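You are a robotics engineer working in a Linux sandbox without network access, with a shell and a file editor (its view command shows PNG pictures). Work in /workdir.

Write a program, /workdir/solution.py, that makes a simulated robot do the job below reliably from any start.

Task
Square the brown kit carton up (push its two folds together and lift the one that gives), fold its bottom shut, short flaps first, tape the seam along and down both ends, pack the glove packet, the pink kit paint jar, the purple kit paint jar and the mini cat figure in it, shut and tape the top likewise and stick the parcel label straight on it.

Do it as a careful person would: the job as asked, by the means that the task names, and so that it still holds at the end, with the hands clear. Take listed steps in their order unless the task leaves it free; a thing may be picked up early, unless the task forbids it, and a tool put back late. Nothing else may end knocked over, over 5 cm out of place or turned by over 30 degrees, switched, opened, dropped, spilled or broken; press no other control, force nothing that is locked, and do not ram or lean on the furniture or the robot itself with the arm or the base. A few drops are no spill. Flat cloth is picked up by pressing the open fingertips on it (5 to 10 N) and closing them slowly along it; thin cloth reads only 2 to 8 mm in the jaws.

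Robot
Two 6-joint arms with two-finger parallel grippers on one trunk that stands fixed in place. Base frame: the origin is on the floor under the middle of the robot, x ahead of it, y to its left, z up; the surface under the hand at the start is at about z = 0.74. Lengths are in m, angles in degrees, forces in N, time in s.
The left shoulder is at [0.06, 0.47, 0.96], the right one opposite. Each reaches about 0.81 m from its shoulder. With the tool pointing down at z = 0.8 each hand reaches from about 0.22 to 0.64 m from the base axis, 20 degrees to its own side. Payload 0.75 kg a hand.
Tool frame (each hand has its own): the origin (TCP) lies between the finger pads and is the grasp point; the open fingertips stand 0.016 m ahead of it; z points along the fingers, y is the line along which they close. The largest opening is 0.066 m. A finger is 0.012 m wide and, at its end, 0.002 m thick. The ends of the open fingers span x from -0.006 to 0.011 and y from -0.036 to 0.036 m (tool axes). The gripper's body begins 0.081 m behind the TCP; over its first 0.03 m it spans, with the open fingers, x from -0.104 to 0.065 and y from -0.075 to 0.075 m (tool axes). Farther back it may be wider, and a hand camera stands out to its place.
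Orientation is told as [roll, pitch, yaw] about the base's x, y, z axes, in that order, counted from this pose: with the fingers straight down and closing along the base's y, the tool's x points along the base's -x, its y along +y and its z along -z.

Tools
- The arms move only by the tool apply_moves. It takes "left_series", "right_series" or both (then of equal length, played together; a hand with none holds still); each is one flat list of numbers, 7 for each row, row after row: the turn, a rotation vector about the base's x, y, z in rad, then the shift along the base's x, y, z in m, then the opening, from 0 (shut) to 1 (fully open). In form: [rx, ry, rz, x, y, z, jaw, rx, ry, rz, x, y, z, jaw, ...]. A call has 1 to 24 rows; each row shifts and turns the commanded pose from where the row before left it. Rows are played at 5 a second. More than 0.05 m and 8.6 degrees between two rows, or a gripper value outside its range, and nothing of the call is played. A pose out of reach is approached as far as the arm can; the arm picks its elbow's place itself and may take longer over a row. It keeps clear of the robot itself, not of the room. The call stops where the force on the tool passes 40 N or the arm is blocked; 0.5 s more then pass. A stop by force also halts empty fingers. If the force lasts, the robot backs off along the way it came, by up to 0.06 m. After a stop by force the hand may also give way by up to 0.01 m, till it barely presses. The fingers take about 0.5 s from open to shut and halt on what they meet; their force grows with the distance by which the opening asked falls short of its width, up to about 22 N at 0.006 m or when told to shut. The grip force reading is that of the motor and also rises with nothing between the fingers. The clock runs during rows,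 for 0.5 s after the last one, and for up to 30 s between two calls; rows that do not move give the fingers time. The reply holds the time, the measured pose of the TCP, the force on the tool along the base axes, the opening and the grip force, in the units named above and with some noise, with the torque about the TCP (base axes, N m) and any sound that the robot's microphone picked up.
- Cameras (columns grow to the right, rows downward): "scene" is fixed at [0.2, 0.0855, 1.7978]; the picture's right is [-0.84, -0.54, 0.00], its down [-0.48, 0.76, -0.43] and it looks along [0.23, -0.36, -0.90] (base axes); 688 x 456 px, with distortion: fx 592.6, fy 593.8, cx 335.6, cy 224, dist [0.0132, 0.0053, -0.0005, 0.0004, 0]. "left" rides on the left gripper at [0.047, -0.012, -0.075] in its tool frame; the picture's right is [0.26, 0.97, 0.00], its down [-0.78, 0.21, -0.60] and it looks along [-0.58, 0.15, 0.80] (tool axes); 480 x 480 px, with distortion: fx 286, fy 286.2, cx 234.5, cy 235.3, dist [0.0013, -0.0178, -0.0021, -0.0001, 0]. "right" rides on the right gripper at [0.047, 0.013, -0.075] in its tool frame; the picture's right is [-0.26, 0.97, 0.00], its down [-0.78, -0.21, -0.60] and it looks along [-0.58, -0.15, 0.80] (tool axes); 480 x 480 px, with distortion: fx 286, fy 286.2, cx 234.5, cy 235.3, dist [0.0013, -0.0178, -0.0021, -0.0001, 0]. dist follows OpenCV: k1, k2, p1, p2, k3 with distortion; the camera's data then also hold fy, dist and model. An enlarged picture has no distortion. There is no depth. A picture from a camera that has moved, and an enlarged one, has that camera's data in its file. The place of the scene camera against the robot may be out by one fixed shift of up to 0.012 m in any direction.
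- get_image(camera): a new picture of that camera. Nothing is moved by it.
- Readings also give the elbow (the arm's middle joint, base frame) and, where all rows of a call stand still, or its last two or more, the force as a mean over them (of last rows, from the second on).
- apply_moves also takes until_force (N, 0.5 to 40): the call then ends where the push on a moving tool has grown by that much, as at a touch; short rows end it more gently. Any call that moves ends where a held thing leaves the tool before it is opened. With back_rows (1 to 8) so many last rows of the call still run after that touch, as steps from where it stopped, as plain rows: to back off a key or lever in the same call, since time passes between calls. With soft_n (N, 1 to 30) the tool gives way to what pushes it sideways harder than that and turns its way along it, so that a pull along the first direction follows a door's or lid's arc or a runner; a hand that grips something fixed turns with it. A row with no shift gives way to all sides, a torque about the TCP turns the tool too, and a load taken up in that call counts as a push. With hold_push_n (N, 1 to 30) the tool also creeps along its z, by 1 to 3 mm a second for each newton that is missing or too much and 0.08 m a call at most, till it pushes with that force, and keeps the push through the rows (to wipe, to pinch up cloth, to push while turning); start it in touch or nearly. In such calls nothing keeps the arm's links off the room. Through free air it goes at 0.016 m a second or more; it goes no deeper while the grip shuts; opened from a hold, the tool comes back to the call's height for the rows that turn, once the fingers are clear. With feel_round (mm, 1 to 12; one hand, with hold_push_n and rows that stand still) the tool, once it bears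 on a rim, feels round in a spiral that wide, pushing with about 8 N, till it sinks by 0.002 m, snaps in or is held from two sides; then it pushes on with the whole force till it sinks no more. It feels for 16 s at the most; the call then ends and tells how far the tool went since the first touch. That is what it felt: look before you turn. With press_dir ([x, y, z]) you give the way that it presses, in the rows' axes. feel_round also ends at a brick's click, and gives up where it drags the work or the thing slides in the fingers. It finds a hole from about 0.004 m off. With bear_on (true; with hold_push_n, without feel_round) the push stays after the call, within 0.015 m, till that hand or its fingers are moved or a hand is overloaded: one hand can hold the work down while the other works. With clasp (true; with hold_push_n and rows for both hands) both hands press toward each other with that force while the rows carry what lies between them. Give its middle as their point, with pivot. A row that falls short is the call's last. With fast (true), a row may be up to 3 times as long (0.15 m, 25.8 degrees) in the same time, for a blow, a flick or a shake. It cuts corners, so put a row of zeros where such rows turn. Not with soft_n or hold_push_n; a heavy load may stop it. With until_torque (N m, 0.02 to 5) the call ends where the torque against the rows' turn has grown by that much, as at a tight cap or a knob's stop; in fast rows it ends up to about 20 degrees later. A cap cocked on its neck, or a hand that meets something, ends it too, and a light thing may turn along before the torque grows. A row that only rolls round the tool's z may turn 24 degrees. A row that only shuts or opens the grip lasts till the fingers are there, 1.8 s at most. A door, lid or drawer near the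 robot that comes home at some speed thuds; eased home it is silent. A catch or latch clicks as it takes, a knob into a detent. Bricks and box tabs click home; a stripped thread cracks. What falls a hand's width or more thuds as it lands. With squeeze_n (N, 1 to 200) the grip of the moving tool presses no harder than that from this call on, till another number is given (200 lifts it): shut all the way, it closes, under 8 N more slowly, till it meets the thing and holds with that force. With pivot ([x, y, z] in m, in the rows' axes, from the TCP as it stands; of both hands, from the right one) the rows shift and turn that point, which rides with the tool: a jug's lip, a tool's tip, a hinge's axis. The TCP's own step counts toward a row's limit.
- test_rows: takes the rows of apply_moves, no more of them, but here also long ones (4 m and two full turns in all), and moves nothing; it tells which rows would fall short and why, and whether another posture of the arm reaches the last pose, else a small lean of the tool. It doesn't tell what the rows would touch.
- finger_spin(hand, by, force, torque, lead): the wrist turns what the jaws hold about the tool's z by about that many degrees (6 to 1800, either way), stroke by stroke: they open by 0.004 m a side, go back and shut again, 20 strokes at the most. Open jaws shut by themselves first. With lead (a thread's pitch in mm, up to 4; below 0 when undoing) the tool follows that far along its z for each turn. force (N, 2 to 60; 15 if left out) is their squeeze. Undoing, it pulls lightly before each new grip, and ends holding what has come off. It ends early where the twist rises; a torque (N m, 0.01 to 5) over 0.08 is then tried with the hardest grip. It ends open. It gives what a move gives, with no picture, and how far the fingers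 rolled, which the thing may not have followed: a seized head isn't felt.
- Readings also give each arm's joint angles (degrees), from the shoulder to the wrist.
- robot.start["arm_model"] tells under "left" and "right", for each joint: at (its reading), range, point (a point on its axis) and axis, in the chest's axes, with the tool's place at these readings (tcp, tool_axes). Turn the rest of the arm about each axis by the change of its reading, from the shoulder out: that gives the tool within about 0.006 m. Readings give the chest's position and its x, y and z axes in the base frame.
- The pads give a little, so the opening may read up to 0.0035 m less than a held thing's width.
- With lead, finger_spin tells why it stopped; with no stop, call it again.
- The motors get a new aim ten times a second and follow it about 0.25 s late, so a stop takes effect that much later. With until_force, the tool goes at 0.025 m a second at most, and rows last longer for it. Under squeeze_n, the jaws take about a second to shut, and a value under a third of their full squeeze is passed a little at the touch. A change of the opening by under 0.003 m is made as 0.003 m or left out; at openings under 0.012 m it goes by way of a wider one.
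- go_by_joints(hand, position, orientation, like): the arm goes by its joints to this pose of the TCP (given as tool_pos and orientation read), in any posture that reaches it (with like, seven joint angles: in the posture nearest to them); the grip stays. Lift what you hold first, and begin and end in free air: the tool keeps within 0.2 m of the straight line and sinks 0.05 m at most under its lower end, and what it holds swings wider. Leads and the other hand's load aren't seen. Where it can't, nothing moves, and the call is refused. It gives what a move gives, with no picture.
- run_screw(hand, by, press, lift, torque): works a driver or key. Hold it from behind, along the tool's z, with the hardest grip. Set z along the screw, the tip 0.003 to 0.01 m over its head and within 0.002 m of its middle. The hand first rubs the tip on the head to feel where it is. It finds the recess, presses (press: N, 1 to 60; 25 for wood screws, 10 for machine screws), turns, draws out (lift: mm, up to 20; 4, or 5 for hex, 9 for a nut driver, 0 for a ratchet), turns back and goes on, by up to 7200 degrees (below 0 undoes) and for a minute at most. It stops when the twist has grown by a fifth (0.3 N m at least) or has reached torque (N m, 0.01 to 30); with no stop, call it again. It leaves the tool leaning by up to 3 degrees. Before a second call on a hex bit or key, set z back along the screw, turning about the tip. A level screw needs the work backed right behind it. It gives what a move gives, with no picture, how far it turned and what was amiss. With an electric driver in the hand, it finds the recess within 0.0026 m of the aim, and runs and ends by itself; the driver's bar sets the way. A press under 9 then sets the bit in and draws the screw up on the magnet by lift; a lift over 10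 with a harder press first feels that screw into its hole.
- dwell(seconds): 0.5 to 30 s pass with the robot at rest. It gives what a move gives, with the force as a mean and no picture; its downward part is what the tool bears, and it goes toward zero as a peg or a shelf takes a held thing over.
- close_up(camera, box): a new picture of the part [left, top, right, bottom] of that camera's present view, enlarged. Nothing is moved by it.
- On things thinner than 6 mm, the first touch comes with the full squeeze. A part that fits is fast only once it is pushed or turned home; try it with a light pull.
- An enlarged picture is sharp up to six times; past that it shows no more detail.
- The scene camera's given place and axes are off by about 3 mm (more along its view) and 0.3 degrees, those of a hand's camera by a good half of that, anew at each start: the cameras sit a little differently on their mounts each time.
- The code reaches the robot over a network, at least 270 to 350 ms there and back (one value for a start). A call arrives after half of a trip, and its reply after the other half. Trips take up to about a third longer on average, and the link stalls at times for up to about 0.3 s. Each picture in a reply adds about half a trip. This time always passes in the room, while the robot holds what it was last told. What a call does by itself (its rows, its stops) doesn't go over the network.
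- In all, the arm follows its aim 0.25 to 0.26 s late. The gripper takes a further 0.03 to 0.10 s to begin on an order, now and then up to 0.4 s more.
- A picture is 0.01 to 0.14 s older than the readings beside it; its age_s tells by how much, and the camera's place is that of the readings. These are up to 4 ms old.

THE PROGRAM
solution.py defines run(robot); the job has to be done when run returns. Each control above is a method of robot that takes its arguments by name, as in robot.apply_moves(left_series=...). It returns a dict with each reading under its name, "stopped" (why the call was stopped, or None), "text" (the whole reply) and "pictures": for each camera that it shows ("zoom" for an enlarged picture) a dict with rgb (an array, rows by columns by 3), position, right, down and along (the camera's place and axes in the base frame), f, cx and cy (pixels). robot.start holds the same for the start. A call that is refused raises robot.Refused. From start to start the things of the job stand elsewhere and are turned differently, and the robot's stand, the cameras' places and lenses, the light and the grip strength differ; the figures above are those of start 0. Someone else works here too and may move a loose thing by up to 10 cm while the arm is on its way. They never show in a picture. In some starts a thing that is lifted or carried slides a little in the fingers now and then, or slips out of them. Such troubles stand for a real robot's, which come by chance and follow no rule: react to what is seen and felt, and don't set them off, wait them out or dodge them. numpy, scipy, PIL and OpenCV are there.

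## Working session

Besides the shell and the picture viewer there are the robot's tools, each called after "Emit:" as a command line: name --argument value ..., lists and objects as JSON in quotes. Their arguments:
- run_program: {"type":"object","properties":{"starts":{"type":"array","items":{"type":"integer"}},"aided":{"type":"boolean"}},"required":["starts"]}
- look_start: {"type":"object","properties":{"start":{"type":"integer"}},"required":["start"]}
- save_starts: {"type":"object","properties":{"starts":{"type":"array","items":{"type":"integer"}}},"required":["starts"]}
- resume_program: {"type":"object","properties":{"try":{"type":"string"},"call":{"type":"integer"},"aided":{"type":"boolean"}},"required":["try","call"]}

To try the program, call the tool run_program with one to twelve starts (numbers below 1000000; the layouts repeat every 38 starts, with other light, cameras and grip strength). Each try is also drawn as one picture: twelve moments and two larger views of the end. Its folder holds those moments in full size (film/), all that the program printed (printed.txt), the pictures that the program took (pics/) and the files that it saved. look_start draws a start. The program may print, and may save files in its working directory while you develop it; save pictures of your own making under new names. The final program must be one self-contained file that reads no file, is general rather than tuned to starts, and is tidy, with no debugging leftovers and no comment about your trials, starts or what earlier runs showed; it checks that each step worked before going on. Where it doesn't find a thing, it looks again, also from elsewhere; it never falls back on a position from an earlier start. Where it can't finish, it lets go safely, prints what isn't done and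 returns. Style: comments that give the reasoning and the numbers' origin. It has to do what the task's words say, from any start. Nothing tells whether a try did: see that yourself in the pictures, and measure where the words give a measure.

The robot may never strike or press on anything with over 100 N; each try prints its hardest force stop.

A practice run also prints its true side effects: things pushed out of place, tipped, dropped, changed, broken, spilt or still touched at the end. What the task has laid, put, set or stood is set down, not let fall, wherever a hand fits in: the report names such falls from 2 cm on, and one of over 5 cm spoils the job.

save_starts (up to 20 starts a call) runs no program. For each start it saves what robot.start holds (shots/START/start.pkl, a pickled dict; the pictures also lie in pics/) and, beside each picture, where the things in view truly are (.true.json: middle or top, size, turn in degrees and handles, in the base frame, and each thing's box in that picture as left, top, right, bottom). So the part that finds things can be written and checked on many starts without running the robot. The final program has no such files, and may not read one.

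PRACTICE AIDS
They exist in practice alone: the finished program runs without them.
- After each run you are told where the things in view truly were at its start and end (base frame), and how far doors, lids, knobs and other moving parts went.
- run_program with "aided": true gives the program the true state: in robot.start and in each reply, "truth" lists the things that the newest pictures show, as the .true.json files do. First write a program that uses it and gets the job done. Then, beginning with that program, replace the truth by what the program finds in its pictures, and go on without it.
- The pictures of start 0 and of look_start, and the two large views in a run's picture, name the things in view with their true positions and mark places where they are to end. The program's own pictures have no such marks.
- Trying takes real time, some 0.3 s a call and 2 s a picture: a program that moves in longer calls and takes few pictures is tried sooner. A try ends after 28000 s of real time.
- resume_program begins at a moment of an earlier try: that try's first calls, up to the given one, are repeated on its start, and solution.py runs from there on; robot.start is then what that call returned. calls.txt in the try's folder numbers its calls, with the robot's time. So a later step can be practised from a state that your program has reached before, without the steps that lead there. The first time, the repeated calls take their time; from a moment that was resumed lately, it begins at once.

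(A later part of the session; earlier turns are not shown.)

```bash
cd /workdir; cat src/j_open.py src/x_dev.py; cat dev/plan.py dev/mk.py; cat /tmp/p2.py; cat exp/f2.py
```

```text
# ---------------------------------------------------------------- squaring the carton up
# Pushed from both folds the flat carton only tilts, so its lower layer is held down. The long flap
# below juts out 3.5 mm beyond the short one above, and the left fingertip presses on that ledge.
# The right hand pushes the other fold toward the first and lifts it. The creases spring back by
# over 50 degrees, so it goes on to where they end, at 135 degrees.

LEDGE = vec(0.12, -FLAT_HALF + 0.0015, BOARD)
SWING = (8, 16, 25, 35, 46, 58, 72, 86, 100, 112, 122, 130, 138)
FLAT_POINTS = border(0, FLAT_LENGTH, -FLAT_HALF, FLAT_HALF, 0.01, -0.001, 0.012)
FLAT_MIDDLE = vec(FLAT_LENGTH / 2, 0, 0)
FLAT_SPOTS = {'left': vec(0.02, -0.105, 0.008), 'right': vec(0.2, 0, FLAT_TOP)}
# The space that the flaps sweep, from 65 mm up and less the 8 mm that a hand is asked to keep.
SWEPT = pose((0.13, 0, 0.115)), (0.48, 2 * FLAT_HALF - 0.016, 0.1)


class Opener(Taper):
    def on_ledge(self, frame, lean, aside, sign, out=0.0, rise=0.0):
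        """The left tool, leaning away from the upper layer, with its leading corner on the ledge."""
        way = rot(Z, -aside)
        corner = LEDGE + vec(0, -out, rise) + way @ vec(0.005 * np.sign(aside), 0.002 * cos(lean), 0.002 * sin(lean))
        return frame @ fingers(corner, way @ Y * sin(lean) - Z * cos(lean), sign * Z)

    def under_wall(self, tube, lean, aside, sign, angle, radius=0.125, along=-0.07, rise=0.0):
        """The open right tool with its lower fingertip under the wall at the fold that gives. It is
        nearly in line with the ledge, so that its push doesn't turn the carton."""
        z = tube.frame[:3, :3] @ rot(Z, aside) @ (-X * sin(lean) - Z * cos(lean))
        T = fingers(tube.on_wall(angle, radius, along) + rise * Z, z, sign * Z)
        return shifted(T, sign * T[:3, 1] * (OPENING / 2 + 0.002))

    def plan_opening(self, tube):
        """The room left by the best way for both hands, and the ways."""
        boxes, frame = self.around(Tube.names), tube.frame
        pins = list(product((44, 40), (20, 0, 30, 40), (1, -1)))
        paths = [[self.on_ledge(frame, *way, 0.018, 0.03), self.on_ledge(frame, *way, 0, 0.016)] for way in pins]
        room, pin = self.rate('left', paths, boxes + [(frame @ SWEPT[0], SWEPT[1])], enough=0.015)
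        lifts = list(product((44, 36), (0, 15, -15), (1, -1)))
        paths = [[self.under_wall(tube, *way, angle) for angle in (138, 90, 45)] + [self.under_wall(tube, *way, 0, 0.172, -0.1, 0.02)]
                 for way in lifts]
        more, lift = self.rate('right', paths, boxes, OPENING, enough=0.015) if room > 0 else (-1, None)
        return (min(room, more), pins[pin], lifts[lift]) if more > 0 else (-1, None, None)

    def swing_room(self, frame):
        """The room for the carton to swing over, and for the right fingertip on the table."""
        swept = np.vstack([FLAT_POINTS] + [np.linspace((-k, -FLAT_HALF, k), (-k, FLAT_HALF, k), 14) for k in (0.04, 0.075, 0.11)])
        return min(gap(at(frame, swept), self.around(Tube.names)) - 0.008, at(frame, (FLAT_LENGTH + 0.022, -0.1, 0))[0] - self.front)

    def opening_place(self):
        """The place with the most room for all that, and among equals the one with the least turn."""
        places, now = [], heading(self.box.frame[:3, 0])
        for x, y, yaw in product(np.arange(0.29, 0.385, 0.013), np.arange(-0.19, -0.07, 0.015), (now, *range(-115, -69, 7))):
            frame = standing(x, y, TABLE, yaw) @ pose(-LEDGE * vec(1, 1, 0))
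            effort = 1e-4 * abs(yaw - now) + 0.002 * (yaw != now) + 0.04 * abs(y + 0.12)
            places.append((min(self.swing_room(frame), 0.025) - effort, frame))
        best = (-1, None)
        for score, frame in sorted(places, key=lambda place: -place[0]):
            if score > best[0]:
                best = max(best, (score + 2 * (self.plan_opening(Tube(frame))[0] - 0.015), frame), key=lambda place: place[0])
        if best[1] is None:
            raise Trouble('there is no room to open the carton')
        return best[1]

    def bring_flat(self, goal):
        """One fingertip can only shift the flat carton. It is turned by two, at a place where the
        left hand reaches it."""
        start, things = self.box.frame, self.around(Tube.names)
        unturned = shifted(start, at(goal, FLAT_MIDDLE) - at(start, FLAT_MIDDLE))

        def merit(turning):
            stations = [start, *turning, goal]
            points = np.vstack([at(between(A, B, k / 5), FLAT_POINTS) for A, B in zip(stations, stations[1:]) for k in range(1, 6)])
            reach = max(norm((at(K, FLAT_SPOTS['left']) - SHOULDER['left'])[:2]) for K in turning)
            room = min(gap(points, things), points[:, 0].min() - self.front + 0.08, 0.02)  # it may overhang a little
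            way = sum(norm((B - A)[:3, 3]) + 0.2 * (A is not B) for A, B in zip(stations, stations[1:]))
            return room - 3 * max(reach - 0.615, 0) - 0.01 * way

        if abs(wrap(heading(goal[:3, 0]) - heading(start[:3, 0]))) < 1:
            return self.slide({'right': FLAT_SPOTS['right']}, goal)
        offsets = [vec(x, y, 0) for x, y in product(np.arange(-0.15, 0.151, 0.025), repeat=2)]
        first, second = max(((A, B) for offset in offsets for A in (start, shifted(unturned, offset))
                             for B in (goal, shifted(goal, offset))), key=merit)
        if first is not start:
            self.slide({'right': FLAT_SPOTS['right']}, first)
        self.slide(FLAT_SPOTS, second)

    def feel_table(self, side, T, width):
        """By how much higher than at T the fingertip meets the table; it ends 1 cm above it."""
        self.travel(side, shifted(T, 0.035 * Z), self.around(), width)
        self.move({side: shifted(T, 0.007 * Z)})
        self.settle(side)
        self.lower([side], 0.003, 0.024)
        error = self.arms[side].tcp[2, 3] - T[2, 3]
        self.move({side: shifted(T, (error + 0.01) * Z)})
        return error

    def hover(self, side, T):
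        self.move({side: T}, speed=0.04)
        self.settle(side, within=0.001, tries=4)

    def pin_ledge(self, way):
        """Comes in just over the lower flap till the upper one stops it, and presses down there.
        Tells whether the fingertip then stands a board higher than the table."""
        frame = self.box.frame
        error = self.feel_table('left', self.on_ledge(frame, *way, 0.018, -BOARD), 0)
        place = lambda out, rise: self.on_ledge(frame, *way, out, rise + error)
        self.hover('left', place(0.012, 0.003))
        self.move({'left': [place(-0.008, 0.003), place(-0.008, -0.017)]}, speed=0.03)
        self.height = (self.left.tcp - place(0, 0))[2, 3]
        return -0.0025 < self.height < 0.004

    def lift_fold(self, way, error):
        """The fingertip doesn't fit under the fold at first and only takes it by its edge, from
        which it would slip later on. So it lifts twice, the second time from farther beneath."""
        place = lambda angle, radius, along, rise=0.0: self.under_wall(self.box, *way, angle, radius, along, rise + error)
        self.hover('right', place(0, 0.162, -0.1, 0.003))
        self.move({'right': [place(0, 0.142, -0.1, 0.003)] + [place(angle, 0.139, -0.1) for angle in (4, 10, 20, 32, 45)]}, speed=0.04, rest=12)
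        self.move({'right': [place(angle, 0.15, -0.1) for angle in (32, 20, 8)] + [place(6, 0.16, -0.07)]}, speed=0.06)
        self.trace({'right': [place(angle, 0.125, -0.07) for angle in SWING]}, most=0.008)
        self.call('dwell', seconds=8)
        self.move({'right': [place(angle, 0.125, -0.07) for angle in (122, 105, 88, 72, 60)]}, speed=0.07)

    def square_up(self):
        for _ in range(8):
            room, pin, lift = self.plan_opening(self.box)
            if min(room, self.swing_room(self.box.frame)) < 0.006:
                self.bring_flat(self.opening_place())
            else:
                error = self.feel_table('right', self.under_wall(self.box, *lift, 0, 0.175, -0.1), OPENING)
                if self.pin_ledge(pin):
                    self.lift_fold(lift, error)
                    self.box.angle = 80
                self.move({side: shifted(arm.goal, 0.05 * Z - 0.03 * arm.goal[:3, 2]) for side, arm in self.arms.items()})
            self.go_home(*HANDS)
            self.find_box()
            if self.box.angle > 70:
                return
        raise Trouble('the carton does not open')


import pickle,warnings,base64,itertools,zlib,sys,traceback
TOPCLASS=[c for c in list(globals().values()) if isinstance(c,type) and issubclass(c,Body)][-1]
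warnings.simplefilter('ignore')
V=vec; P=itertools.product
def r3(v,n=3): return np.round(np.asarray(v,float),n).tolist() if n else np.round(v).astype(int).tolist()
def mm(v): return r3(np.asarray(v)*1e3,0)
def log(*a):
    with open('log.txt','a') as f: print(*a,file=f)
def freeze(o):
    n=type(o).__name__
    if n=='View': return ('@',n,dict(K=o.K,given=o.given,T=o.T,free=np.ones(o.free.shape,np.uint8),side=None))
    if n in ('Arm','Tube','Box'): return ('@',n,freeze(o.__dict__))
    return {k:freeze(v) for k,v in o.items()} if isinstance(o,dict) else o
def thaw(o):
    if isinstance(o,tuple) and len(o)==3 and isinstance(o[0],str) and o[0]=='@':
        n=object.__new__(globals()[o[1]]); n.__dict__.update(thaw(o[2])); return n
    return {k:thaw(v) for k,v in o.items()} if isinstance(o,dict) else o
def true_tube(T):
    """T: name -> truth entry. The flat frame (6 dof) and the angle."""
    g=lambda k:T.get('brown kit carton '+k); W=[g(w+' wall')['now'] if w!='back' else 180-g('back wall')['now'] for w in ('left','right','back') if g(w+' wall')]
    if not W: return None
    a=np.mean(W); u=V(cos(a),0,sin(a)); n=V(-sin(a),0,cos(a)); M={'front':V(0.11,0,BOARD),'back':V(0.11,0,BOARD)+0.15*u,'left':V(0,0,BOARD)+0.075*u,'right':V(0.22,0,BOARD)+0.075*u}
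    O={'back':Z,'left':n,'right':-n}; A=[];B=[]
    for w,p in M.items():
        h=0.051 if w in ('front','back') else 0.047
        for end,s in (('top',1),('bottom',-1)):
            t=g(f'{w} {end} flap')
            if t: A.append(p+s*h*Y); B.append(t['pivot'])
        t=g(w+' wall')
        if t: A.append(p+O[w]*BOARD/2); B.append(t['centre'])
    if 'brown kit carton' in T: A.append(M['front']-Z*BOARD/2); B.append(T['brown kit carton']['centre'])
    if len(A)<4: return None
    A,B=np.array(A),np.array(B); R=Rotation.align_vectors(B-B.mean(0),A-A.mean(0))[0].as_matrix()
    return Tube(pose(B.mean(0)-R@A.mean(0),R),a)
def true_box(T,like,gauge):
    t=true_tube(T)
    if t is None: return None
    t.frame=gauge@t.frame
    if isinstance(like,Tube): return t
    b=t.as_box(); end='bottom'
    if b.frame[2,2]<0: b.frame=b.frame@pose((0,0,-HEIGHT),rot(Y,180)); b.skew=-b.skew; end='top'
    if b.frame[:3,0]@like.frame[:3,0]<0: b.frame=b.frame@pose(R=rot(Z,180))
    b.flaps=dict(like.flaps); b.seen=[]
    for w in ('front','back','left','right'):
        f=T.get(f'brown kit carton {w} {end} flap')
        if f: k=min(SIDES,key=lambda k:norm(b.hinge(k,0)[:3,3]-at(gauge,f['pivot']))); b.flaps[k]=f['now']; b.seen.append(k)
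    return b
def show(b):
    if b is None: return 'none'
    K=b.frame; s=f"{mm(K[:3,3])} h{heading(K[:3,0]):.1f}"+(f" tilt{np.degrees(np.arccos(min(K[2,2],1))):.0f}" if K[2,2]<0.9995 else '')
    return s+(f" a{b.angle:.1f}" if isinstance(b,Tube) else f" sk{b.skew:.1f} "+' '.join(f"{k[0]}{v:.0f}{'' if k in getattr(b,'seen',SIDES) else '?'}" for k,v in b.flaps.items()))
class Bot(TOPCLASS):
    cheat=True; verbose=False
    def __init__(s,robot,states=()):
        st=[x for x in states if abs(x['t']-robot.start['t'])<0.02] or ([min(states,key=lambda x:np.abs(x['arms']['left'][2]['q']-np.delete(robot.start['left_joint angles'],2)).sum())] if states and robot.start['t']>0 else [])
        if st:
            s.__dict__.update(thaw(st[0])); s.robot=robot; s.left,s.right=s.arms['left'],s.arms['right']; log('resumed',s.n,s.done)
        else:
            s.n=0; s.t=0; s.truth={}; s.now={}; s.gauge=np.eye(4); s.done=[]; s.tag=''; TOPCLASS.__init__(s,robot); s.note(robot.start)
    def ck(s,name):
        pickle.dump(freeze({k:v for k,v in s.__dict__.items() if k not in ('robot','left','right','last')}),open(f'ck_{name}.pkl','wb')); log('CK',name,s.n,f't={s.t:.0f}')
    def note(s,r):
        if r.get('truth') and r.get('pictures'):
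            s.now={}
            for t in r['truth']: s.now[t['name']+('2' if t['name'] in s.now else '')]=t
            s.truth.update(s.now)
        elif r.get('truth'):
            s.now={}
            for t in r['truth']: s.now[t['name']+('2' if t['name'] in s.now else '')]=t
    def call(s,name,**k):
        r=TOPCLASS.call(s,name,**k); s.n+=1; s.t=r.get('t',s.t); s.note(r); s.last=r
        extra=[l for l in r['text'].split('\n') if l and not l.startswith(('left_','right_','chest','t:','taken')) and 'joints allow' not in l and 'of its own' not in l and 'so far' not in l and ('heard' not in l or 'thud' in l) and l!=r['stopped']]
        if extra or r['stopped']: log(s.n,name,'!!',r['stopped'],extra,s.where())
        for c,p in (r.get('pictures') or {}).items():
            p=dict(p,rgb=cv2.imencode('.png',np.asarray(p['rgb'],np.uint8))[1])
            pickle.dump(dict(pic=p,cam=k.get('camera'),state=freeze({k:v for k,v in s.__dict__.items() if k in ('arms','box','places','gauge','front','left_edge','overhead_fix','mounts','mount_fix')}),truth=r.get('truth'),tag=s.where()),open(f'shot_{s.n:04d}.pkl','wb'))
        return r
    def where(s):
        return '>'.join(f.name for f in traceback.extract_stack() if hasattr(TOPCLASS,f.name) and f.name not in ('call','play','move','swing','look','look_down'))
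    def tb(s): return true_box(s.now,s.box,s.gauge)
    def say(s,tag='',hands=HANDS):
        log(s.n,tag,*[f"{h[0].upper()}{mm(s.arms[h].lag)}w{s.arms[h].width*1e3:.1f}" for h in hands],show(s.tb()))
    def rate(s,*a,**k): s.found=TOPCLASS.rate(s,*a,**k); return s.found
    def best(s,side,make,*a,**k):
        o=TOPCLASS.best(s,side,make,*a,**k)
        if s.verbose or s.found[0]<0.006: log(s.n,'best',s.where(),side,[x if np.ndim(x)==0 else r3(x) for x in o],mm(s.found[0]))
        return o
    def trace(s,*a,**k):
        s.tr=True; r=TOPCLASS.trace(s,*a,**k); s.tr=False; return r
    def move(s,*a,**k):
        r=TOPCLASS.move(s,*a,**k)
        if getattr(s,'tr',0) and s.verbose: s.say()
        return r
    def survey(s):
        TOPCLASS.survey(s); s.call('get_image',camera='scene'); t=true_tube(s.now)
        if t: s.gauge=s.box.frame@inv(standing(*t.frame[:2,3],TABLE,heading(t.frame[:3,0])))
        log('flat',show(s.box),'gauge',mm(at(s.gauge,(0.4,-0.1,TABLE))-V(0.4,-0.1,TABLE)),f'{heading(s.gauge[:3,0]):.1f} edges {s.front:.3f} {s.left_edge:.3f}',*[f'{n[:4]}{s.off(n)}' for n in s.places if n!=LEAFLET])
    def true_place(s,name,like=None):
        like=s.places[name] if like is None else like
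        key={PACKET:'glove packet',CAT:'mini cat figure',FEEDER:'parcel label',GUN:'red tape gun'}.get(name,'jar')
        L=[s.gauge@pose(t['centre'],rot(Z,t['yaw']))@pose((0.0365,0.009,0) if name==GUN else (0,0,0)) for k,t in s.now.items() if key in k and 'centre' in t]
        return min(L,key=lambda K:norm((K-like)[:3,3])) if L else None
    def off(s,name):
        K=s.true_place(name)
        return '?' if K is None else mm((s.places[name]-K)[:2,3])+([] if 'jar' in name else [round(wrap(heading(s.places[name][:3,0])-heading(K[:3,0]),180))])
    def check_place(s,side,name):
        r=TOPCLASS.check_place(s,side,name); log(s.n,'check',name[:4],None if r is None else 'ok',s.off(name)); return r
    def find_again(s,name):
        TOPCLASS.find_again(s,name); log(s.n,'AGAIN',name,mm(s.places[name][:3,3]),s.off(name))
    def carry(s,side,name,plan):
        r=TOPCLASS.carry(s,side,name,plan); log(s.n,'carry',side,name[:4],r,mm(plan[2][:3,3]),'lean',round(np.degrees(np.arccos(min(1,-plan[0][2,2]))))); return r
    def find_box(s,*a,**k):
        if not s.cheat: r=TOPCLASS.find_box(s,*a,**k); log(s.n,s.where(),'saw',show(s.box),'| true',show(s.tb())); return r
        K=s.box.frame; s.look_down(at(K,(0.15,0,0.03)) if isinstance(s.box,Tube) else K[:3,3],0.27); t=s.tb(); log(s.n,s.where(),show(t),'| thought',show(s.box))
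        if t: t.frame=standing(*t.frame[:2,3],K[2,3],heading(t.frame[:3,0])); t.__dict__.pop('seen',0); s.box=t
    def inbox(s):
        log(s.n,'in box',[(k[:5],mm(at(inv(s.box.frame)@s.gauge,V(*t['centre']))),round(wrap(t['yaw']-heading(s.box.frame[:3,0]),180)),t['tilt']) for k,t in s.now.items() if ('jar' in k or 'cat' in k or 'glove' in k) and 'centre' in t])
    def steps(s,*names):
        for n in names:
            if n in s.done: continue
            try: getattr(s,n)()
            except Exception as e: log('TROUBLE' if isinstance(e,Trouble) else 'ERROR',n,repr(e),'>'.join(f'{f.name}' for f in traceback.extract_tb(e.__traceback__)[1:]),'' if isinstance(e,Trouble) else traceback.extract_tb(e.__traceback__)[-1].line); s.call('get_image',camera='scene'); return False
            s.done.append(n); s.ck(n)
        return True
"""kinematic stand-in: Dry(start) has the true layout and perfect arms"""
exec(open('/workdir/dev/lib.py').read())
import sys,traceback,copy
DB=pickle.load(open('/workdir/dev/db.pkl','rb')); FRICTION[:]=0; SAG[:]=0
class Fake:
    class Refused(Exception): pass
    def __init__(s,start):
        s.start=pickle.load(open(f'/workdir/shots/{start}/start.pkl','rb')); s.rd=dict(s.start); s.n=s.rows=0; s.cmd={}; s.hold=0.002
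        for h in HANDS: s.put(h,HOME[h]); s.start.update({k:v for k,v in s.rd.items() if k!='pictures'})
    def put(s,h,T):
        q=ik(h,T); s.cmd[h]=T
        if q is not None: s.rd[h+'_joint angles']=list(np.insert(q,2,0))
        s.rd[h+'_tool_pos']=list(T[:3,3]); s.rd[h+'_orientation']=Rotation.from_matrix(T[:3,:3]@DOWN.T).as_euler('xyz',degrees=True)
    def reply(s): s.n+=1; return dict(s.rd,text='',stopped=None,pictures={})
    def apply_moves(s,left_series=None,right_series=None,**k):
        s.rows+=len(left_series or right_series)//7
        for h,r in (('left',left_series),('right',right_series)):
            if r:
                T=s.cmd[h]
                for row in np.reshape(r,(-1,7)): T=pose(T[:3,3]+row[3:6],Rotation.from_rotvec(row[:3]).as_matrix()@T[:3,:3])
                s.put(h,T); s.rd[h+'_grip_width']=max(row[6]*0.066,s.hold if 'squeeze_n' in k or s.rd[h+'_grip_width']==s.hold else 0)
        return s.reply()
    def __getattr__(s,n): return lambda **k:s.reply()
class Dry(TOPCLASS):
    def __init__(s,start):
        F=Fake(start); st=pickle.load(open(f'/workdir/shots/{start}/start.pkl','rb')); R=copy.copy(F.start)
        s.mk=None; F.start=st; TOPCLASS.__init__(s,F)
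        for h in HANDS: s.arms[h].read(F.rd); s.arms[h].restart()
        d=DB[start]; s.places=dict(d['places']); s.box=Tube(d['flat']); s.front,s.left_edge=d['edges'] or (0.25,0.42)
        s.places.setdefault(LEAFLET,standing(0.68,-0.25,TABLE,0)); s.places.setdefault(GUN,standing(0.52,-0.64,0.769,5)); s.notes=[]; s.start=start
    def check_place(s,side,name): return np.eye(4)
    def find_box(s,*a,**k): return True
    def find_again(s,name): raise Trouble('find again '+name)
    def rate(s,*a,**k): s.found=TOPCLASS.rate(s,*a,**k); return s.found
    def best(s,side,make,*a,**k):
        o=TOPCLASS.best(s,side,make,*a,**k); s.notes.append(f"{sys._getframe(1).f_code.co_name[:6]}.{side[0]}{s.found[0]*1e3:.0f}"); s.way=o; return o
    def pick(s,side,name,T):
        s.robot.hold=SIZES[name][1]; s.notes.append(f"{side[0]}:{name[:3]}{np.degrees(np.arccos(min(1,-T[2,2]))):.0f}"); return TOPCLASS.pick(s,side,name,T)
    def release(s,*a): s.robot.hold=0.002; return TOPCLASS.release(s,*a)
def each(f,starts=None):
    from multiprocessing import Pool
    global _f; _f=f
    with Pool(2) as p:
        for line in p.imap(_one,starts or [int(a) for a in sys.argv[1:]] or range(38)): print(line,flush=True)
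def _one(start):
    b=Dry(start); t0=time.time()
    try: r=_f(b) or ''
    except Trouble as e: r=f'TROUBLE {e} in '+'>'.join(f.name for f in traceback.extract_tb(e.__traceback__)[2:])
    return f"{start} {' '.join(b.notes)} {r} [{b.robot.n} calls {b.robot.rows} rows {time.time()-t0:.0f}s]"
"""mk.py exp/file.py [run_dir ckname]...: builds solution.py from src/[a-w]*.py + the dev helpers + an experiment"""
import sys,pickle,base64,glob,zlib
src=''.join(open(f).read() for f in sorted(glob.glob('src/[a-x]_*.py'))); S=[]
for run,ck in zip(sys.argv[2::2],sys.argv[3::2]):
    for d in sorted(glob.glob(f'runs/{run}')+glob.glob(f'runs/{run}_*')):
        for f in glob.glob(f'{d}/ck_{ck}.pkl'):
            S.append(pickle.load(open(f,'rb'))); print('resume',d,'call',S[-1]['n'])
src+=f'STATES=pickle.loads(zlib.decompress(base64.b64decode({base64.b64encode(zlib.compress(pickle.dumps(S)))!r})))\n'
open('solution.py','w').write(src+open(sys.argv[1]).read())
exec(open('/workdir/dev/plan.py').read())
def f(b):
    for n in list(HOLDS): b.places.pop(n)
    K=b.box.frame; c=lambda K:at(K,(0.185,0,0))[:2]; S=[]
    sl=b.slide
    def slide(spots,goal): S.append((len(spots),r3(c(goal)-c(b.box.frame),2),round(heading(goal[:3,0])-heading(b.box.frame[:3,0])))); sl(spots,goal)
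    b.slide=slide; pl=b.pin_ledge; b.pin_ledge=lambda w:pl(w) or True
    b.square_up(); G=b.box.frame; b.box.angle=2
    return f"{S} ledge {r3(at(G,LEDGE)[:2],2)} yaw {heading(G[:3,0]):.0f} swing {mm(b.swing_room(G))} {[np.round(x,3).tolist() for x in b.plan_opening(b.box)]}"
each(f)
def run(robot):
    b=Bot(robot,STATES); a=b.right; K=b.box.frame
    def H(): t=b.tb(); return t.frame
    def place(K,spot,turn,rise): return K@fingers((*spot,FLAT_TOP+rise),-Z,rot(Z,turn)@Y)
    for spot,press,sg in (((0.2,-0.02),0.003,1),((0.2,-0.02),0.008,-1),((0.185,0.0),0.016,1),((0.3,0.0),0.005,-1),((0.3,-0.09),0.005,1)):
        K=standing(*H()[:2,3],TABLE,heading(H()[:3,0])); c=at(K,(*spot,0))
        way=b.best('right',lambda *w:[place(turned(K,Z,sg*k,c),spot,*w,0.03) for k in (0,45)],P(range(0,360,30)),b.around(Tube.names),OPENING)
        b.travel('right',place(K,spot,*way,0.03),b.around(Tube.names),OPENING); b.settle('right'); b.move({'right':place(K,spot,*way,0.006)}); b.settle('right')
        b.move({'right':place(K,spot,*way,-press)},speed=0.04); o=[]
        for k in (15,30,45):
            b.move({'right':place(turned(K,Z,sg*k,c),spot,*way,-press)},turn=15)
            o+=[round(wrap(heading(H()[:3,0])-heading(K[:3,0]))),r3(np.degrees(turn_between(a.goal,a.tcp))[2],0),mm(a.lag[2])]
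        b.shift('right',0.03*Z); log(spot,press,sg,way,o,'end',round(wrap(heading(H()[:3,0])-heading(K[:3,0]))),mm(at(H(),(*spot,0))-c))
```

```bash
cd /workdir; for e in e15 e35 e36 e37 e41; do echo "#### $e"; cat exp/$e.py; done
```

```text
#### e15
def run(robot):
    b=Bot(robot,STATE)
    def W(tag): b.say(tag,['right']); b.angles(); return sbox(b)
    b.look((0.45,-0.05,0.8),0.3); B=sbox(b)
    if B[2,3]<0.8: B=pose(V(0.503,-0.049,0.823),np.column_stack([rot(Z,-96)@X,-Z,rot(Z,-6)@X]))
    e,f,t=B[:3,:3].T
    b.by('left',V(-0.03,0,0.05)); b.by('left',V(0,0.1,0.15)); b.jgo(left=tool((0.3,0.3,1.0),-Z,Y))
    b.by('right',V(-0.02,-0.08,0.12))
    tip=V(0.435,-0.052,0.905)
    G=hand(tip,t-0.5*e,-Z); log([r3(q,0) for q in postures('right',G)])
    b.right.aim=V(63,36,113,-133,66,68); b.jump('right',shifted(G,-0.07*t+0.12*Z)); b.grip('right',0.045); b.go('right',shifted(G,-0.07*t)); b.settle('right'); b.go('right',G); b.settle('right'); b.grip('right',0,rest=3); W('pinch'); b.ck('pinch')
    H=inv(B)@G
    B1=shifted(B,V(-0.08,-0.15,0.12))
    B2=pose(V(0.40,-0.2,0.93),np.column_stack([-Y,-X,-Z]))
    b.go('right',B1@H); W('up'); b.look(B1[:3,3],0.3); b.go('right',B2@H); W('vertical'); b.look(B2[:3,3],0.3); b.ck('air')
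    b.by('right',-Z*0.064,speed=0.04); W('down'); b.grip('right',0.04,rest=3); W('open'); b.by('right',Z*0.07+V(0,-0.03,0)); W('away'); b.look(B2[:3,3],0.3); b.ck('stand')
#### e35
def run(robot):
    b=Bot(robot,STATE); C=V(0.39,-0.1,0.9); W=Wf(b); a=b.right
    D=0.078
    def hold(B,side,p,sg,off=0):
        out=SIDES[side][0]
        return B@fingers(out*(WIDTH/2+BOARD+off),-out*cos(p)-Z*sin(p),sg*X)
    def where(z,dry):
        if DRY: return dry
        b.look(C,0.25); T=true_box(b); x=T[:3,0]*np.sign(-T[0,0]); B=pose((T[0,3],T[1,3],z),rot(Z,heading(x))); log('where',r3(B[:3,3]),round(heading(x)),'zdir',r3(T[:3,2],2),r3(T[2,3])); return B
    B0=where(0.917-D,pose((0.435,-0.06,0.917-D),rot(Z,168))); B1=pose((0.39,-0.14,0.917-D),rot(Z,178)); sg={'left':1,'right':-1}; SQ=-0.015
    b.move({s:[hold(B0,s,35,sg[s],0.02),hold(B0,s,35,sg[s],SQ),hold(B1,s,35,sg[s],SQ),hold(B1,s,35,sg[s],0.03)] for s in HANDS},speed=0.05); b.watch()
    B0=where(0.917-D,B1); PI=12
    b.move({s:hold(B0,s,PI,sg[s],0.012) for s in HANDS},jaws=dict(left=0.06,right=0.06)); b.settle(*HANDS)
    SQ=-0.018
    b.move({s:hold(B0,s,PI,sg[s],SQ) for s in HANDS},speed=0.04); b.watch(); b.ck('clasp')
    mid=pose((0.40,-0.13,0.92),rot(Z,178)); B1=pose((0.39,-0.12,0.8455-0.102+D),rot(Z,178)@rot(Y,180))
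    S=[(shifted(B0,0.02*Z),PI)]+[(mid@pose(R=rot(Y,f)),PI*cos(f)) for f in range(0,181,15)]+[(shifted(B1,0.02*Z),-PI),(B1,-PI)]
    for i,j in ((0,2),(2,5),(5,8),(8,11),(11,14),(14,15),(15,16)):
        b.move({s:[hold(B,s,p,sg[s],SQ) for B,p in S[i:j]] for s in HANDS},speed=0.08,turn=25); b.watch()
        if not DRY:
            T=true_box(b); e=inv(S[j-1][0])@T; log('   box in plan',r3(e[:3,3]*1e3,0),r3(e[:3,0],2),r3(e[:3,2],2))
        if i in (2,5,11): b.look(C,0.25)
    b.move({s:hold(shifted(B1,-0.005*Z),s,-PI,sg[s],SQ) for s in HANDS},speed=0.03); b.watch()
    b.move({s:hold(B1,s,-PI,sg[s],0.03) for s in HANDS},speed=0.04); where(0.8455,B1); b.angles(); b.ck('upright')
#### e36
def run(robot):
    b=Bot(robot,STATE); a=b.left
    b.look(V(0.5,0.1,0.8),0.3)
    t=b.truth['parcel label']; log(t); log(b.truth['label feeder'])
    K=rim2(b,pose((0.435,-0.06,0.917),rot(Z,168))); b.box=Box(K); b.box.flaps.update(near=90,far=90,left=90,right=90)
    d=rot(Z,t['yaw']+90)@X; E=V(*t['centre'])-0.057*d
    F=b.truth['label feeder']
    obs=[(pose(F['centre'],rot(Z,F['yaw'])),F['size'])]+[(pose(u['centre'],rot(Z,u['yaw'])),u['size']) for k,u in b.truth.items() if 'jar' in k or 'cat' in k or 'glove' in k]
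    log([(k,u['centre']) for k,u in b.truth.items() if 'jar' in k or 'cat' in k or 'glove' in k])
    def path(tilt,yaw,sg):
        z=rot(Z,yaw)@d*cos(tilt)-Z*sin(tilt)
        T=fingers(E+0.016*d,z,sg*Z); return [shifted(T,-0.05*z),T]
    o=b.best('left',path,P((20,30),(0,),(1,-1)),obs+b.box.parts(),0.02)
    A,T=path(*o)
    b.travel('left',A,obs+b.box.parts(),0.025); b.settle('left'); b.pic('left')
    b.go('left',T,speed=0.04); b.settle('left'); b.say('at',['left']); b.pic('left'); b.look(E,0.08); b.ck('prelabel')
    b.grip('left',0,rest=3); b.pic('left'); b.say('shut',['left']); log(b.truth['parcel label'])
    for k in range(3):
        b.by('left',-0.02*d+0.02*Z,speed=0.04); b.say('peel',['left']); b.look(E,0.1); log(b.truth['parcel label'])
    b.by('left',0.08*Z); b.pic('left'); b.look(a.tcp[:3,3]+0.04*d,0.1); log(b.truth['parcel label']); b.say('up',['left']); b.ck('label')
#### e37
def run(robot):
    b=Bot(robot,STATE); a=b.left
    K=pose((0.403,-0.095,0.917),rot(Z,153)); R=K[:3,:3]; b.box=Box(K); b.box.flaps.update(near=90,far=90,left=90,right=90)
    top=BOARD; y=-0.037; far=V(-0.057,y,top)
    def lab(tag,pic=True):
        b.look(at(K,(0,y,0)),0.11); t=b.truth['parcel label']; log(tag,'label',r3(1e3*at(inv(K),V(*t['centre'])),0),t['yaw'],t['tilt'],t['foot_top_z'],'L',r3(R.T@b.left.lag*1e3,0),'R',r3(R.T@b.right.lag*1e3,0))
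    def L(a,tilt,r=0.096,up=0,back=0): return K@fingers(far+V(r*cos(a)+back,0,r*sin(a)+0.003+up),-X*cos(tilt)-Z*sin(tilt),Z)
    def Rt(x,yy,lean,aside,turn,off=0): return K@fingers((x,yy,top+off),-(Z+Y*tan(lean)-X*tan(aside)),rot(Z,turn)@X)
    b.travel('left',L(32,20,up=0.04),b.around(),0); b.settle('left'); lab('above')
    b.go('left',L(32,20,0.094),speed=0.04); lab('touch')
    b.move({'left':[L(20,22,0.095),L(10,24),L(1,26)]},speed=0.03); lab('laid')
    o=b.best('right',lambda *o:[Rt(-0.02,y,*o,0.03),Rt(-0.02,y,*o)],P((10,25,35),(0,15,30),range(0,360,45)),b.around(HANDS),0)
    b.travel('right',Rt(-0.02,y,*o,0.03),b.around(),0); b.settle('right'); b.go('right',Rt(-0.02,y,*o,-0.008),speed=0.04); lab('press'); b.ck('pressed')
    b.grip('left',0.012,rest=2); lab('open')
    b.go('left',L(1,26,up=0.007,back=0.012),speed=0.02); lab('back1')
    b.go('left',L(1,26,up=0.007,back=0.03),speed=0.02); lab('back2')
    b.go('left',L(1,26,up=0.03,back=0.09)); lab('back3')
    b.go('right',Rt(-0.02,y,*o,0.01),speed=0.04); b.go('right',Rt(0.045,y,*o,0.02)); lab('off'); b.go('right',Rt(0.045,y,*o,-0.008),speed=0.04); b.go('right',Rt(0.045,y,*o,0.05)); b.by('right',-0.1*Y); lab('end'); log(b.truth['parcel label']); b.ck('stuck')
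#### e41
def run(robot):
    b=Aid(robot,STATE)
    b.move({'right':shifted(b.right.goal,0.03*Z)})
    b.pin([vec(x,-0.079,0.002) for x in (0,0.02)],(30,),(0,180),['left']); b.say('pin')
    b.fold_short({'right':'far'},last=152); b.find_box(); b.fold_short({'right':'near'},last=152); b.find_box(); b.inbox(); b.shift('left',0.08*Z); b.ck('shorts')
    b.fold_long(); b.find_box(); b.ck('long')
    b.take_gun(); b.hold_seam(); b.find_box(); b.ck('held')
```

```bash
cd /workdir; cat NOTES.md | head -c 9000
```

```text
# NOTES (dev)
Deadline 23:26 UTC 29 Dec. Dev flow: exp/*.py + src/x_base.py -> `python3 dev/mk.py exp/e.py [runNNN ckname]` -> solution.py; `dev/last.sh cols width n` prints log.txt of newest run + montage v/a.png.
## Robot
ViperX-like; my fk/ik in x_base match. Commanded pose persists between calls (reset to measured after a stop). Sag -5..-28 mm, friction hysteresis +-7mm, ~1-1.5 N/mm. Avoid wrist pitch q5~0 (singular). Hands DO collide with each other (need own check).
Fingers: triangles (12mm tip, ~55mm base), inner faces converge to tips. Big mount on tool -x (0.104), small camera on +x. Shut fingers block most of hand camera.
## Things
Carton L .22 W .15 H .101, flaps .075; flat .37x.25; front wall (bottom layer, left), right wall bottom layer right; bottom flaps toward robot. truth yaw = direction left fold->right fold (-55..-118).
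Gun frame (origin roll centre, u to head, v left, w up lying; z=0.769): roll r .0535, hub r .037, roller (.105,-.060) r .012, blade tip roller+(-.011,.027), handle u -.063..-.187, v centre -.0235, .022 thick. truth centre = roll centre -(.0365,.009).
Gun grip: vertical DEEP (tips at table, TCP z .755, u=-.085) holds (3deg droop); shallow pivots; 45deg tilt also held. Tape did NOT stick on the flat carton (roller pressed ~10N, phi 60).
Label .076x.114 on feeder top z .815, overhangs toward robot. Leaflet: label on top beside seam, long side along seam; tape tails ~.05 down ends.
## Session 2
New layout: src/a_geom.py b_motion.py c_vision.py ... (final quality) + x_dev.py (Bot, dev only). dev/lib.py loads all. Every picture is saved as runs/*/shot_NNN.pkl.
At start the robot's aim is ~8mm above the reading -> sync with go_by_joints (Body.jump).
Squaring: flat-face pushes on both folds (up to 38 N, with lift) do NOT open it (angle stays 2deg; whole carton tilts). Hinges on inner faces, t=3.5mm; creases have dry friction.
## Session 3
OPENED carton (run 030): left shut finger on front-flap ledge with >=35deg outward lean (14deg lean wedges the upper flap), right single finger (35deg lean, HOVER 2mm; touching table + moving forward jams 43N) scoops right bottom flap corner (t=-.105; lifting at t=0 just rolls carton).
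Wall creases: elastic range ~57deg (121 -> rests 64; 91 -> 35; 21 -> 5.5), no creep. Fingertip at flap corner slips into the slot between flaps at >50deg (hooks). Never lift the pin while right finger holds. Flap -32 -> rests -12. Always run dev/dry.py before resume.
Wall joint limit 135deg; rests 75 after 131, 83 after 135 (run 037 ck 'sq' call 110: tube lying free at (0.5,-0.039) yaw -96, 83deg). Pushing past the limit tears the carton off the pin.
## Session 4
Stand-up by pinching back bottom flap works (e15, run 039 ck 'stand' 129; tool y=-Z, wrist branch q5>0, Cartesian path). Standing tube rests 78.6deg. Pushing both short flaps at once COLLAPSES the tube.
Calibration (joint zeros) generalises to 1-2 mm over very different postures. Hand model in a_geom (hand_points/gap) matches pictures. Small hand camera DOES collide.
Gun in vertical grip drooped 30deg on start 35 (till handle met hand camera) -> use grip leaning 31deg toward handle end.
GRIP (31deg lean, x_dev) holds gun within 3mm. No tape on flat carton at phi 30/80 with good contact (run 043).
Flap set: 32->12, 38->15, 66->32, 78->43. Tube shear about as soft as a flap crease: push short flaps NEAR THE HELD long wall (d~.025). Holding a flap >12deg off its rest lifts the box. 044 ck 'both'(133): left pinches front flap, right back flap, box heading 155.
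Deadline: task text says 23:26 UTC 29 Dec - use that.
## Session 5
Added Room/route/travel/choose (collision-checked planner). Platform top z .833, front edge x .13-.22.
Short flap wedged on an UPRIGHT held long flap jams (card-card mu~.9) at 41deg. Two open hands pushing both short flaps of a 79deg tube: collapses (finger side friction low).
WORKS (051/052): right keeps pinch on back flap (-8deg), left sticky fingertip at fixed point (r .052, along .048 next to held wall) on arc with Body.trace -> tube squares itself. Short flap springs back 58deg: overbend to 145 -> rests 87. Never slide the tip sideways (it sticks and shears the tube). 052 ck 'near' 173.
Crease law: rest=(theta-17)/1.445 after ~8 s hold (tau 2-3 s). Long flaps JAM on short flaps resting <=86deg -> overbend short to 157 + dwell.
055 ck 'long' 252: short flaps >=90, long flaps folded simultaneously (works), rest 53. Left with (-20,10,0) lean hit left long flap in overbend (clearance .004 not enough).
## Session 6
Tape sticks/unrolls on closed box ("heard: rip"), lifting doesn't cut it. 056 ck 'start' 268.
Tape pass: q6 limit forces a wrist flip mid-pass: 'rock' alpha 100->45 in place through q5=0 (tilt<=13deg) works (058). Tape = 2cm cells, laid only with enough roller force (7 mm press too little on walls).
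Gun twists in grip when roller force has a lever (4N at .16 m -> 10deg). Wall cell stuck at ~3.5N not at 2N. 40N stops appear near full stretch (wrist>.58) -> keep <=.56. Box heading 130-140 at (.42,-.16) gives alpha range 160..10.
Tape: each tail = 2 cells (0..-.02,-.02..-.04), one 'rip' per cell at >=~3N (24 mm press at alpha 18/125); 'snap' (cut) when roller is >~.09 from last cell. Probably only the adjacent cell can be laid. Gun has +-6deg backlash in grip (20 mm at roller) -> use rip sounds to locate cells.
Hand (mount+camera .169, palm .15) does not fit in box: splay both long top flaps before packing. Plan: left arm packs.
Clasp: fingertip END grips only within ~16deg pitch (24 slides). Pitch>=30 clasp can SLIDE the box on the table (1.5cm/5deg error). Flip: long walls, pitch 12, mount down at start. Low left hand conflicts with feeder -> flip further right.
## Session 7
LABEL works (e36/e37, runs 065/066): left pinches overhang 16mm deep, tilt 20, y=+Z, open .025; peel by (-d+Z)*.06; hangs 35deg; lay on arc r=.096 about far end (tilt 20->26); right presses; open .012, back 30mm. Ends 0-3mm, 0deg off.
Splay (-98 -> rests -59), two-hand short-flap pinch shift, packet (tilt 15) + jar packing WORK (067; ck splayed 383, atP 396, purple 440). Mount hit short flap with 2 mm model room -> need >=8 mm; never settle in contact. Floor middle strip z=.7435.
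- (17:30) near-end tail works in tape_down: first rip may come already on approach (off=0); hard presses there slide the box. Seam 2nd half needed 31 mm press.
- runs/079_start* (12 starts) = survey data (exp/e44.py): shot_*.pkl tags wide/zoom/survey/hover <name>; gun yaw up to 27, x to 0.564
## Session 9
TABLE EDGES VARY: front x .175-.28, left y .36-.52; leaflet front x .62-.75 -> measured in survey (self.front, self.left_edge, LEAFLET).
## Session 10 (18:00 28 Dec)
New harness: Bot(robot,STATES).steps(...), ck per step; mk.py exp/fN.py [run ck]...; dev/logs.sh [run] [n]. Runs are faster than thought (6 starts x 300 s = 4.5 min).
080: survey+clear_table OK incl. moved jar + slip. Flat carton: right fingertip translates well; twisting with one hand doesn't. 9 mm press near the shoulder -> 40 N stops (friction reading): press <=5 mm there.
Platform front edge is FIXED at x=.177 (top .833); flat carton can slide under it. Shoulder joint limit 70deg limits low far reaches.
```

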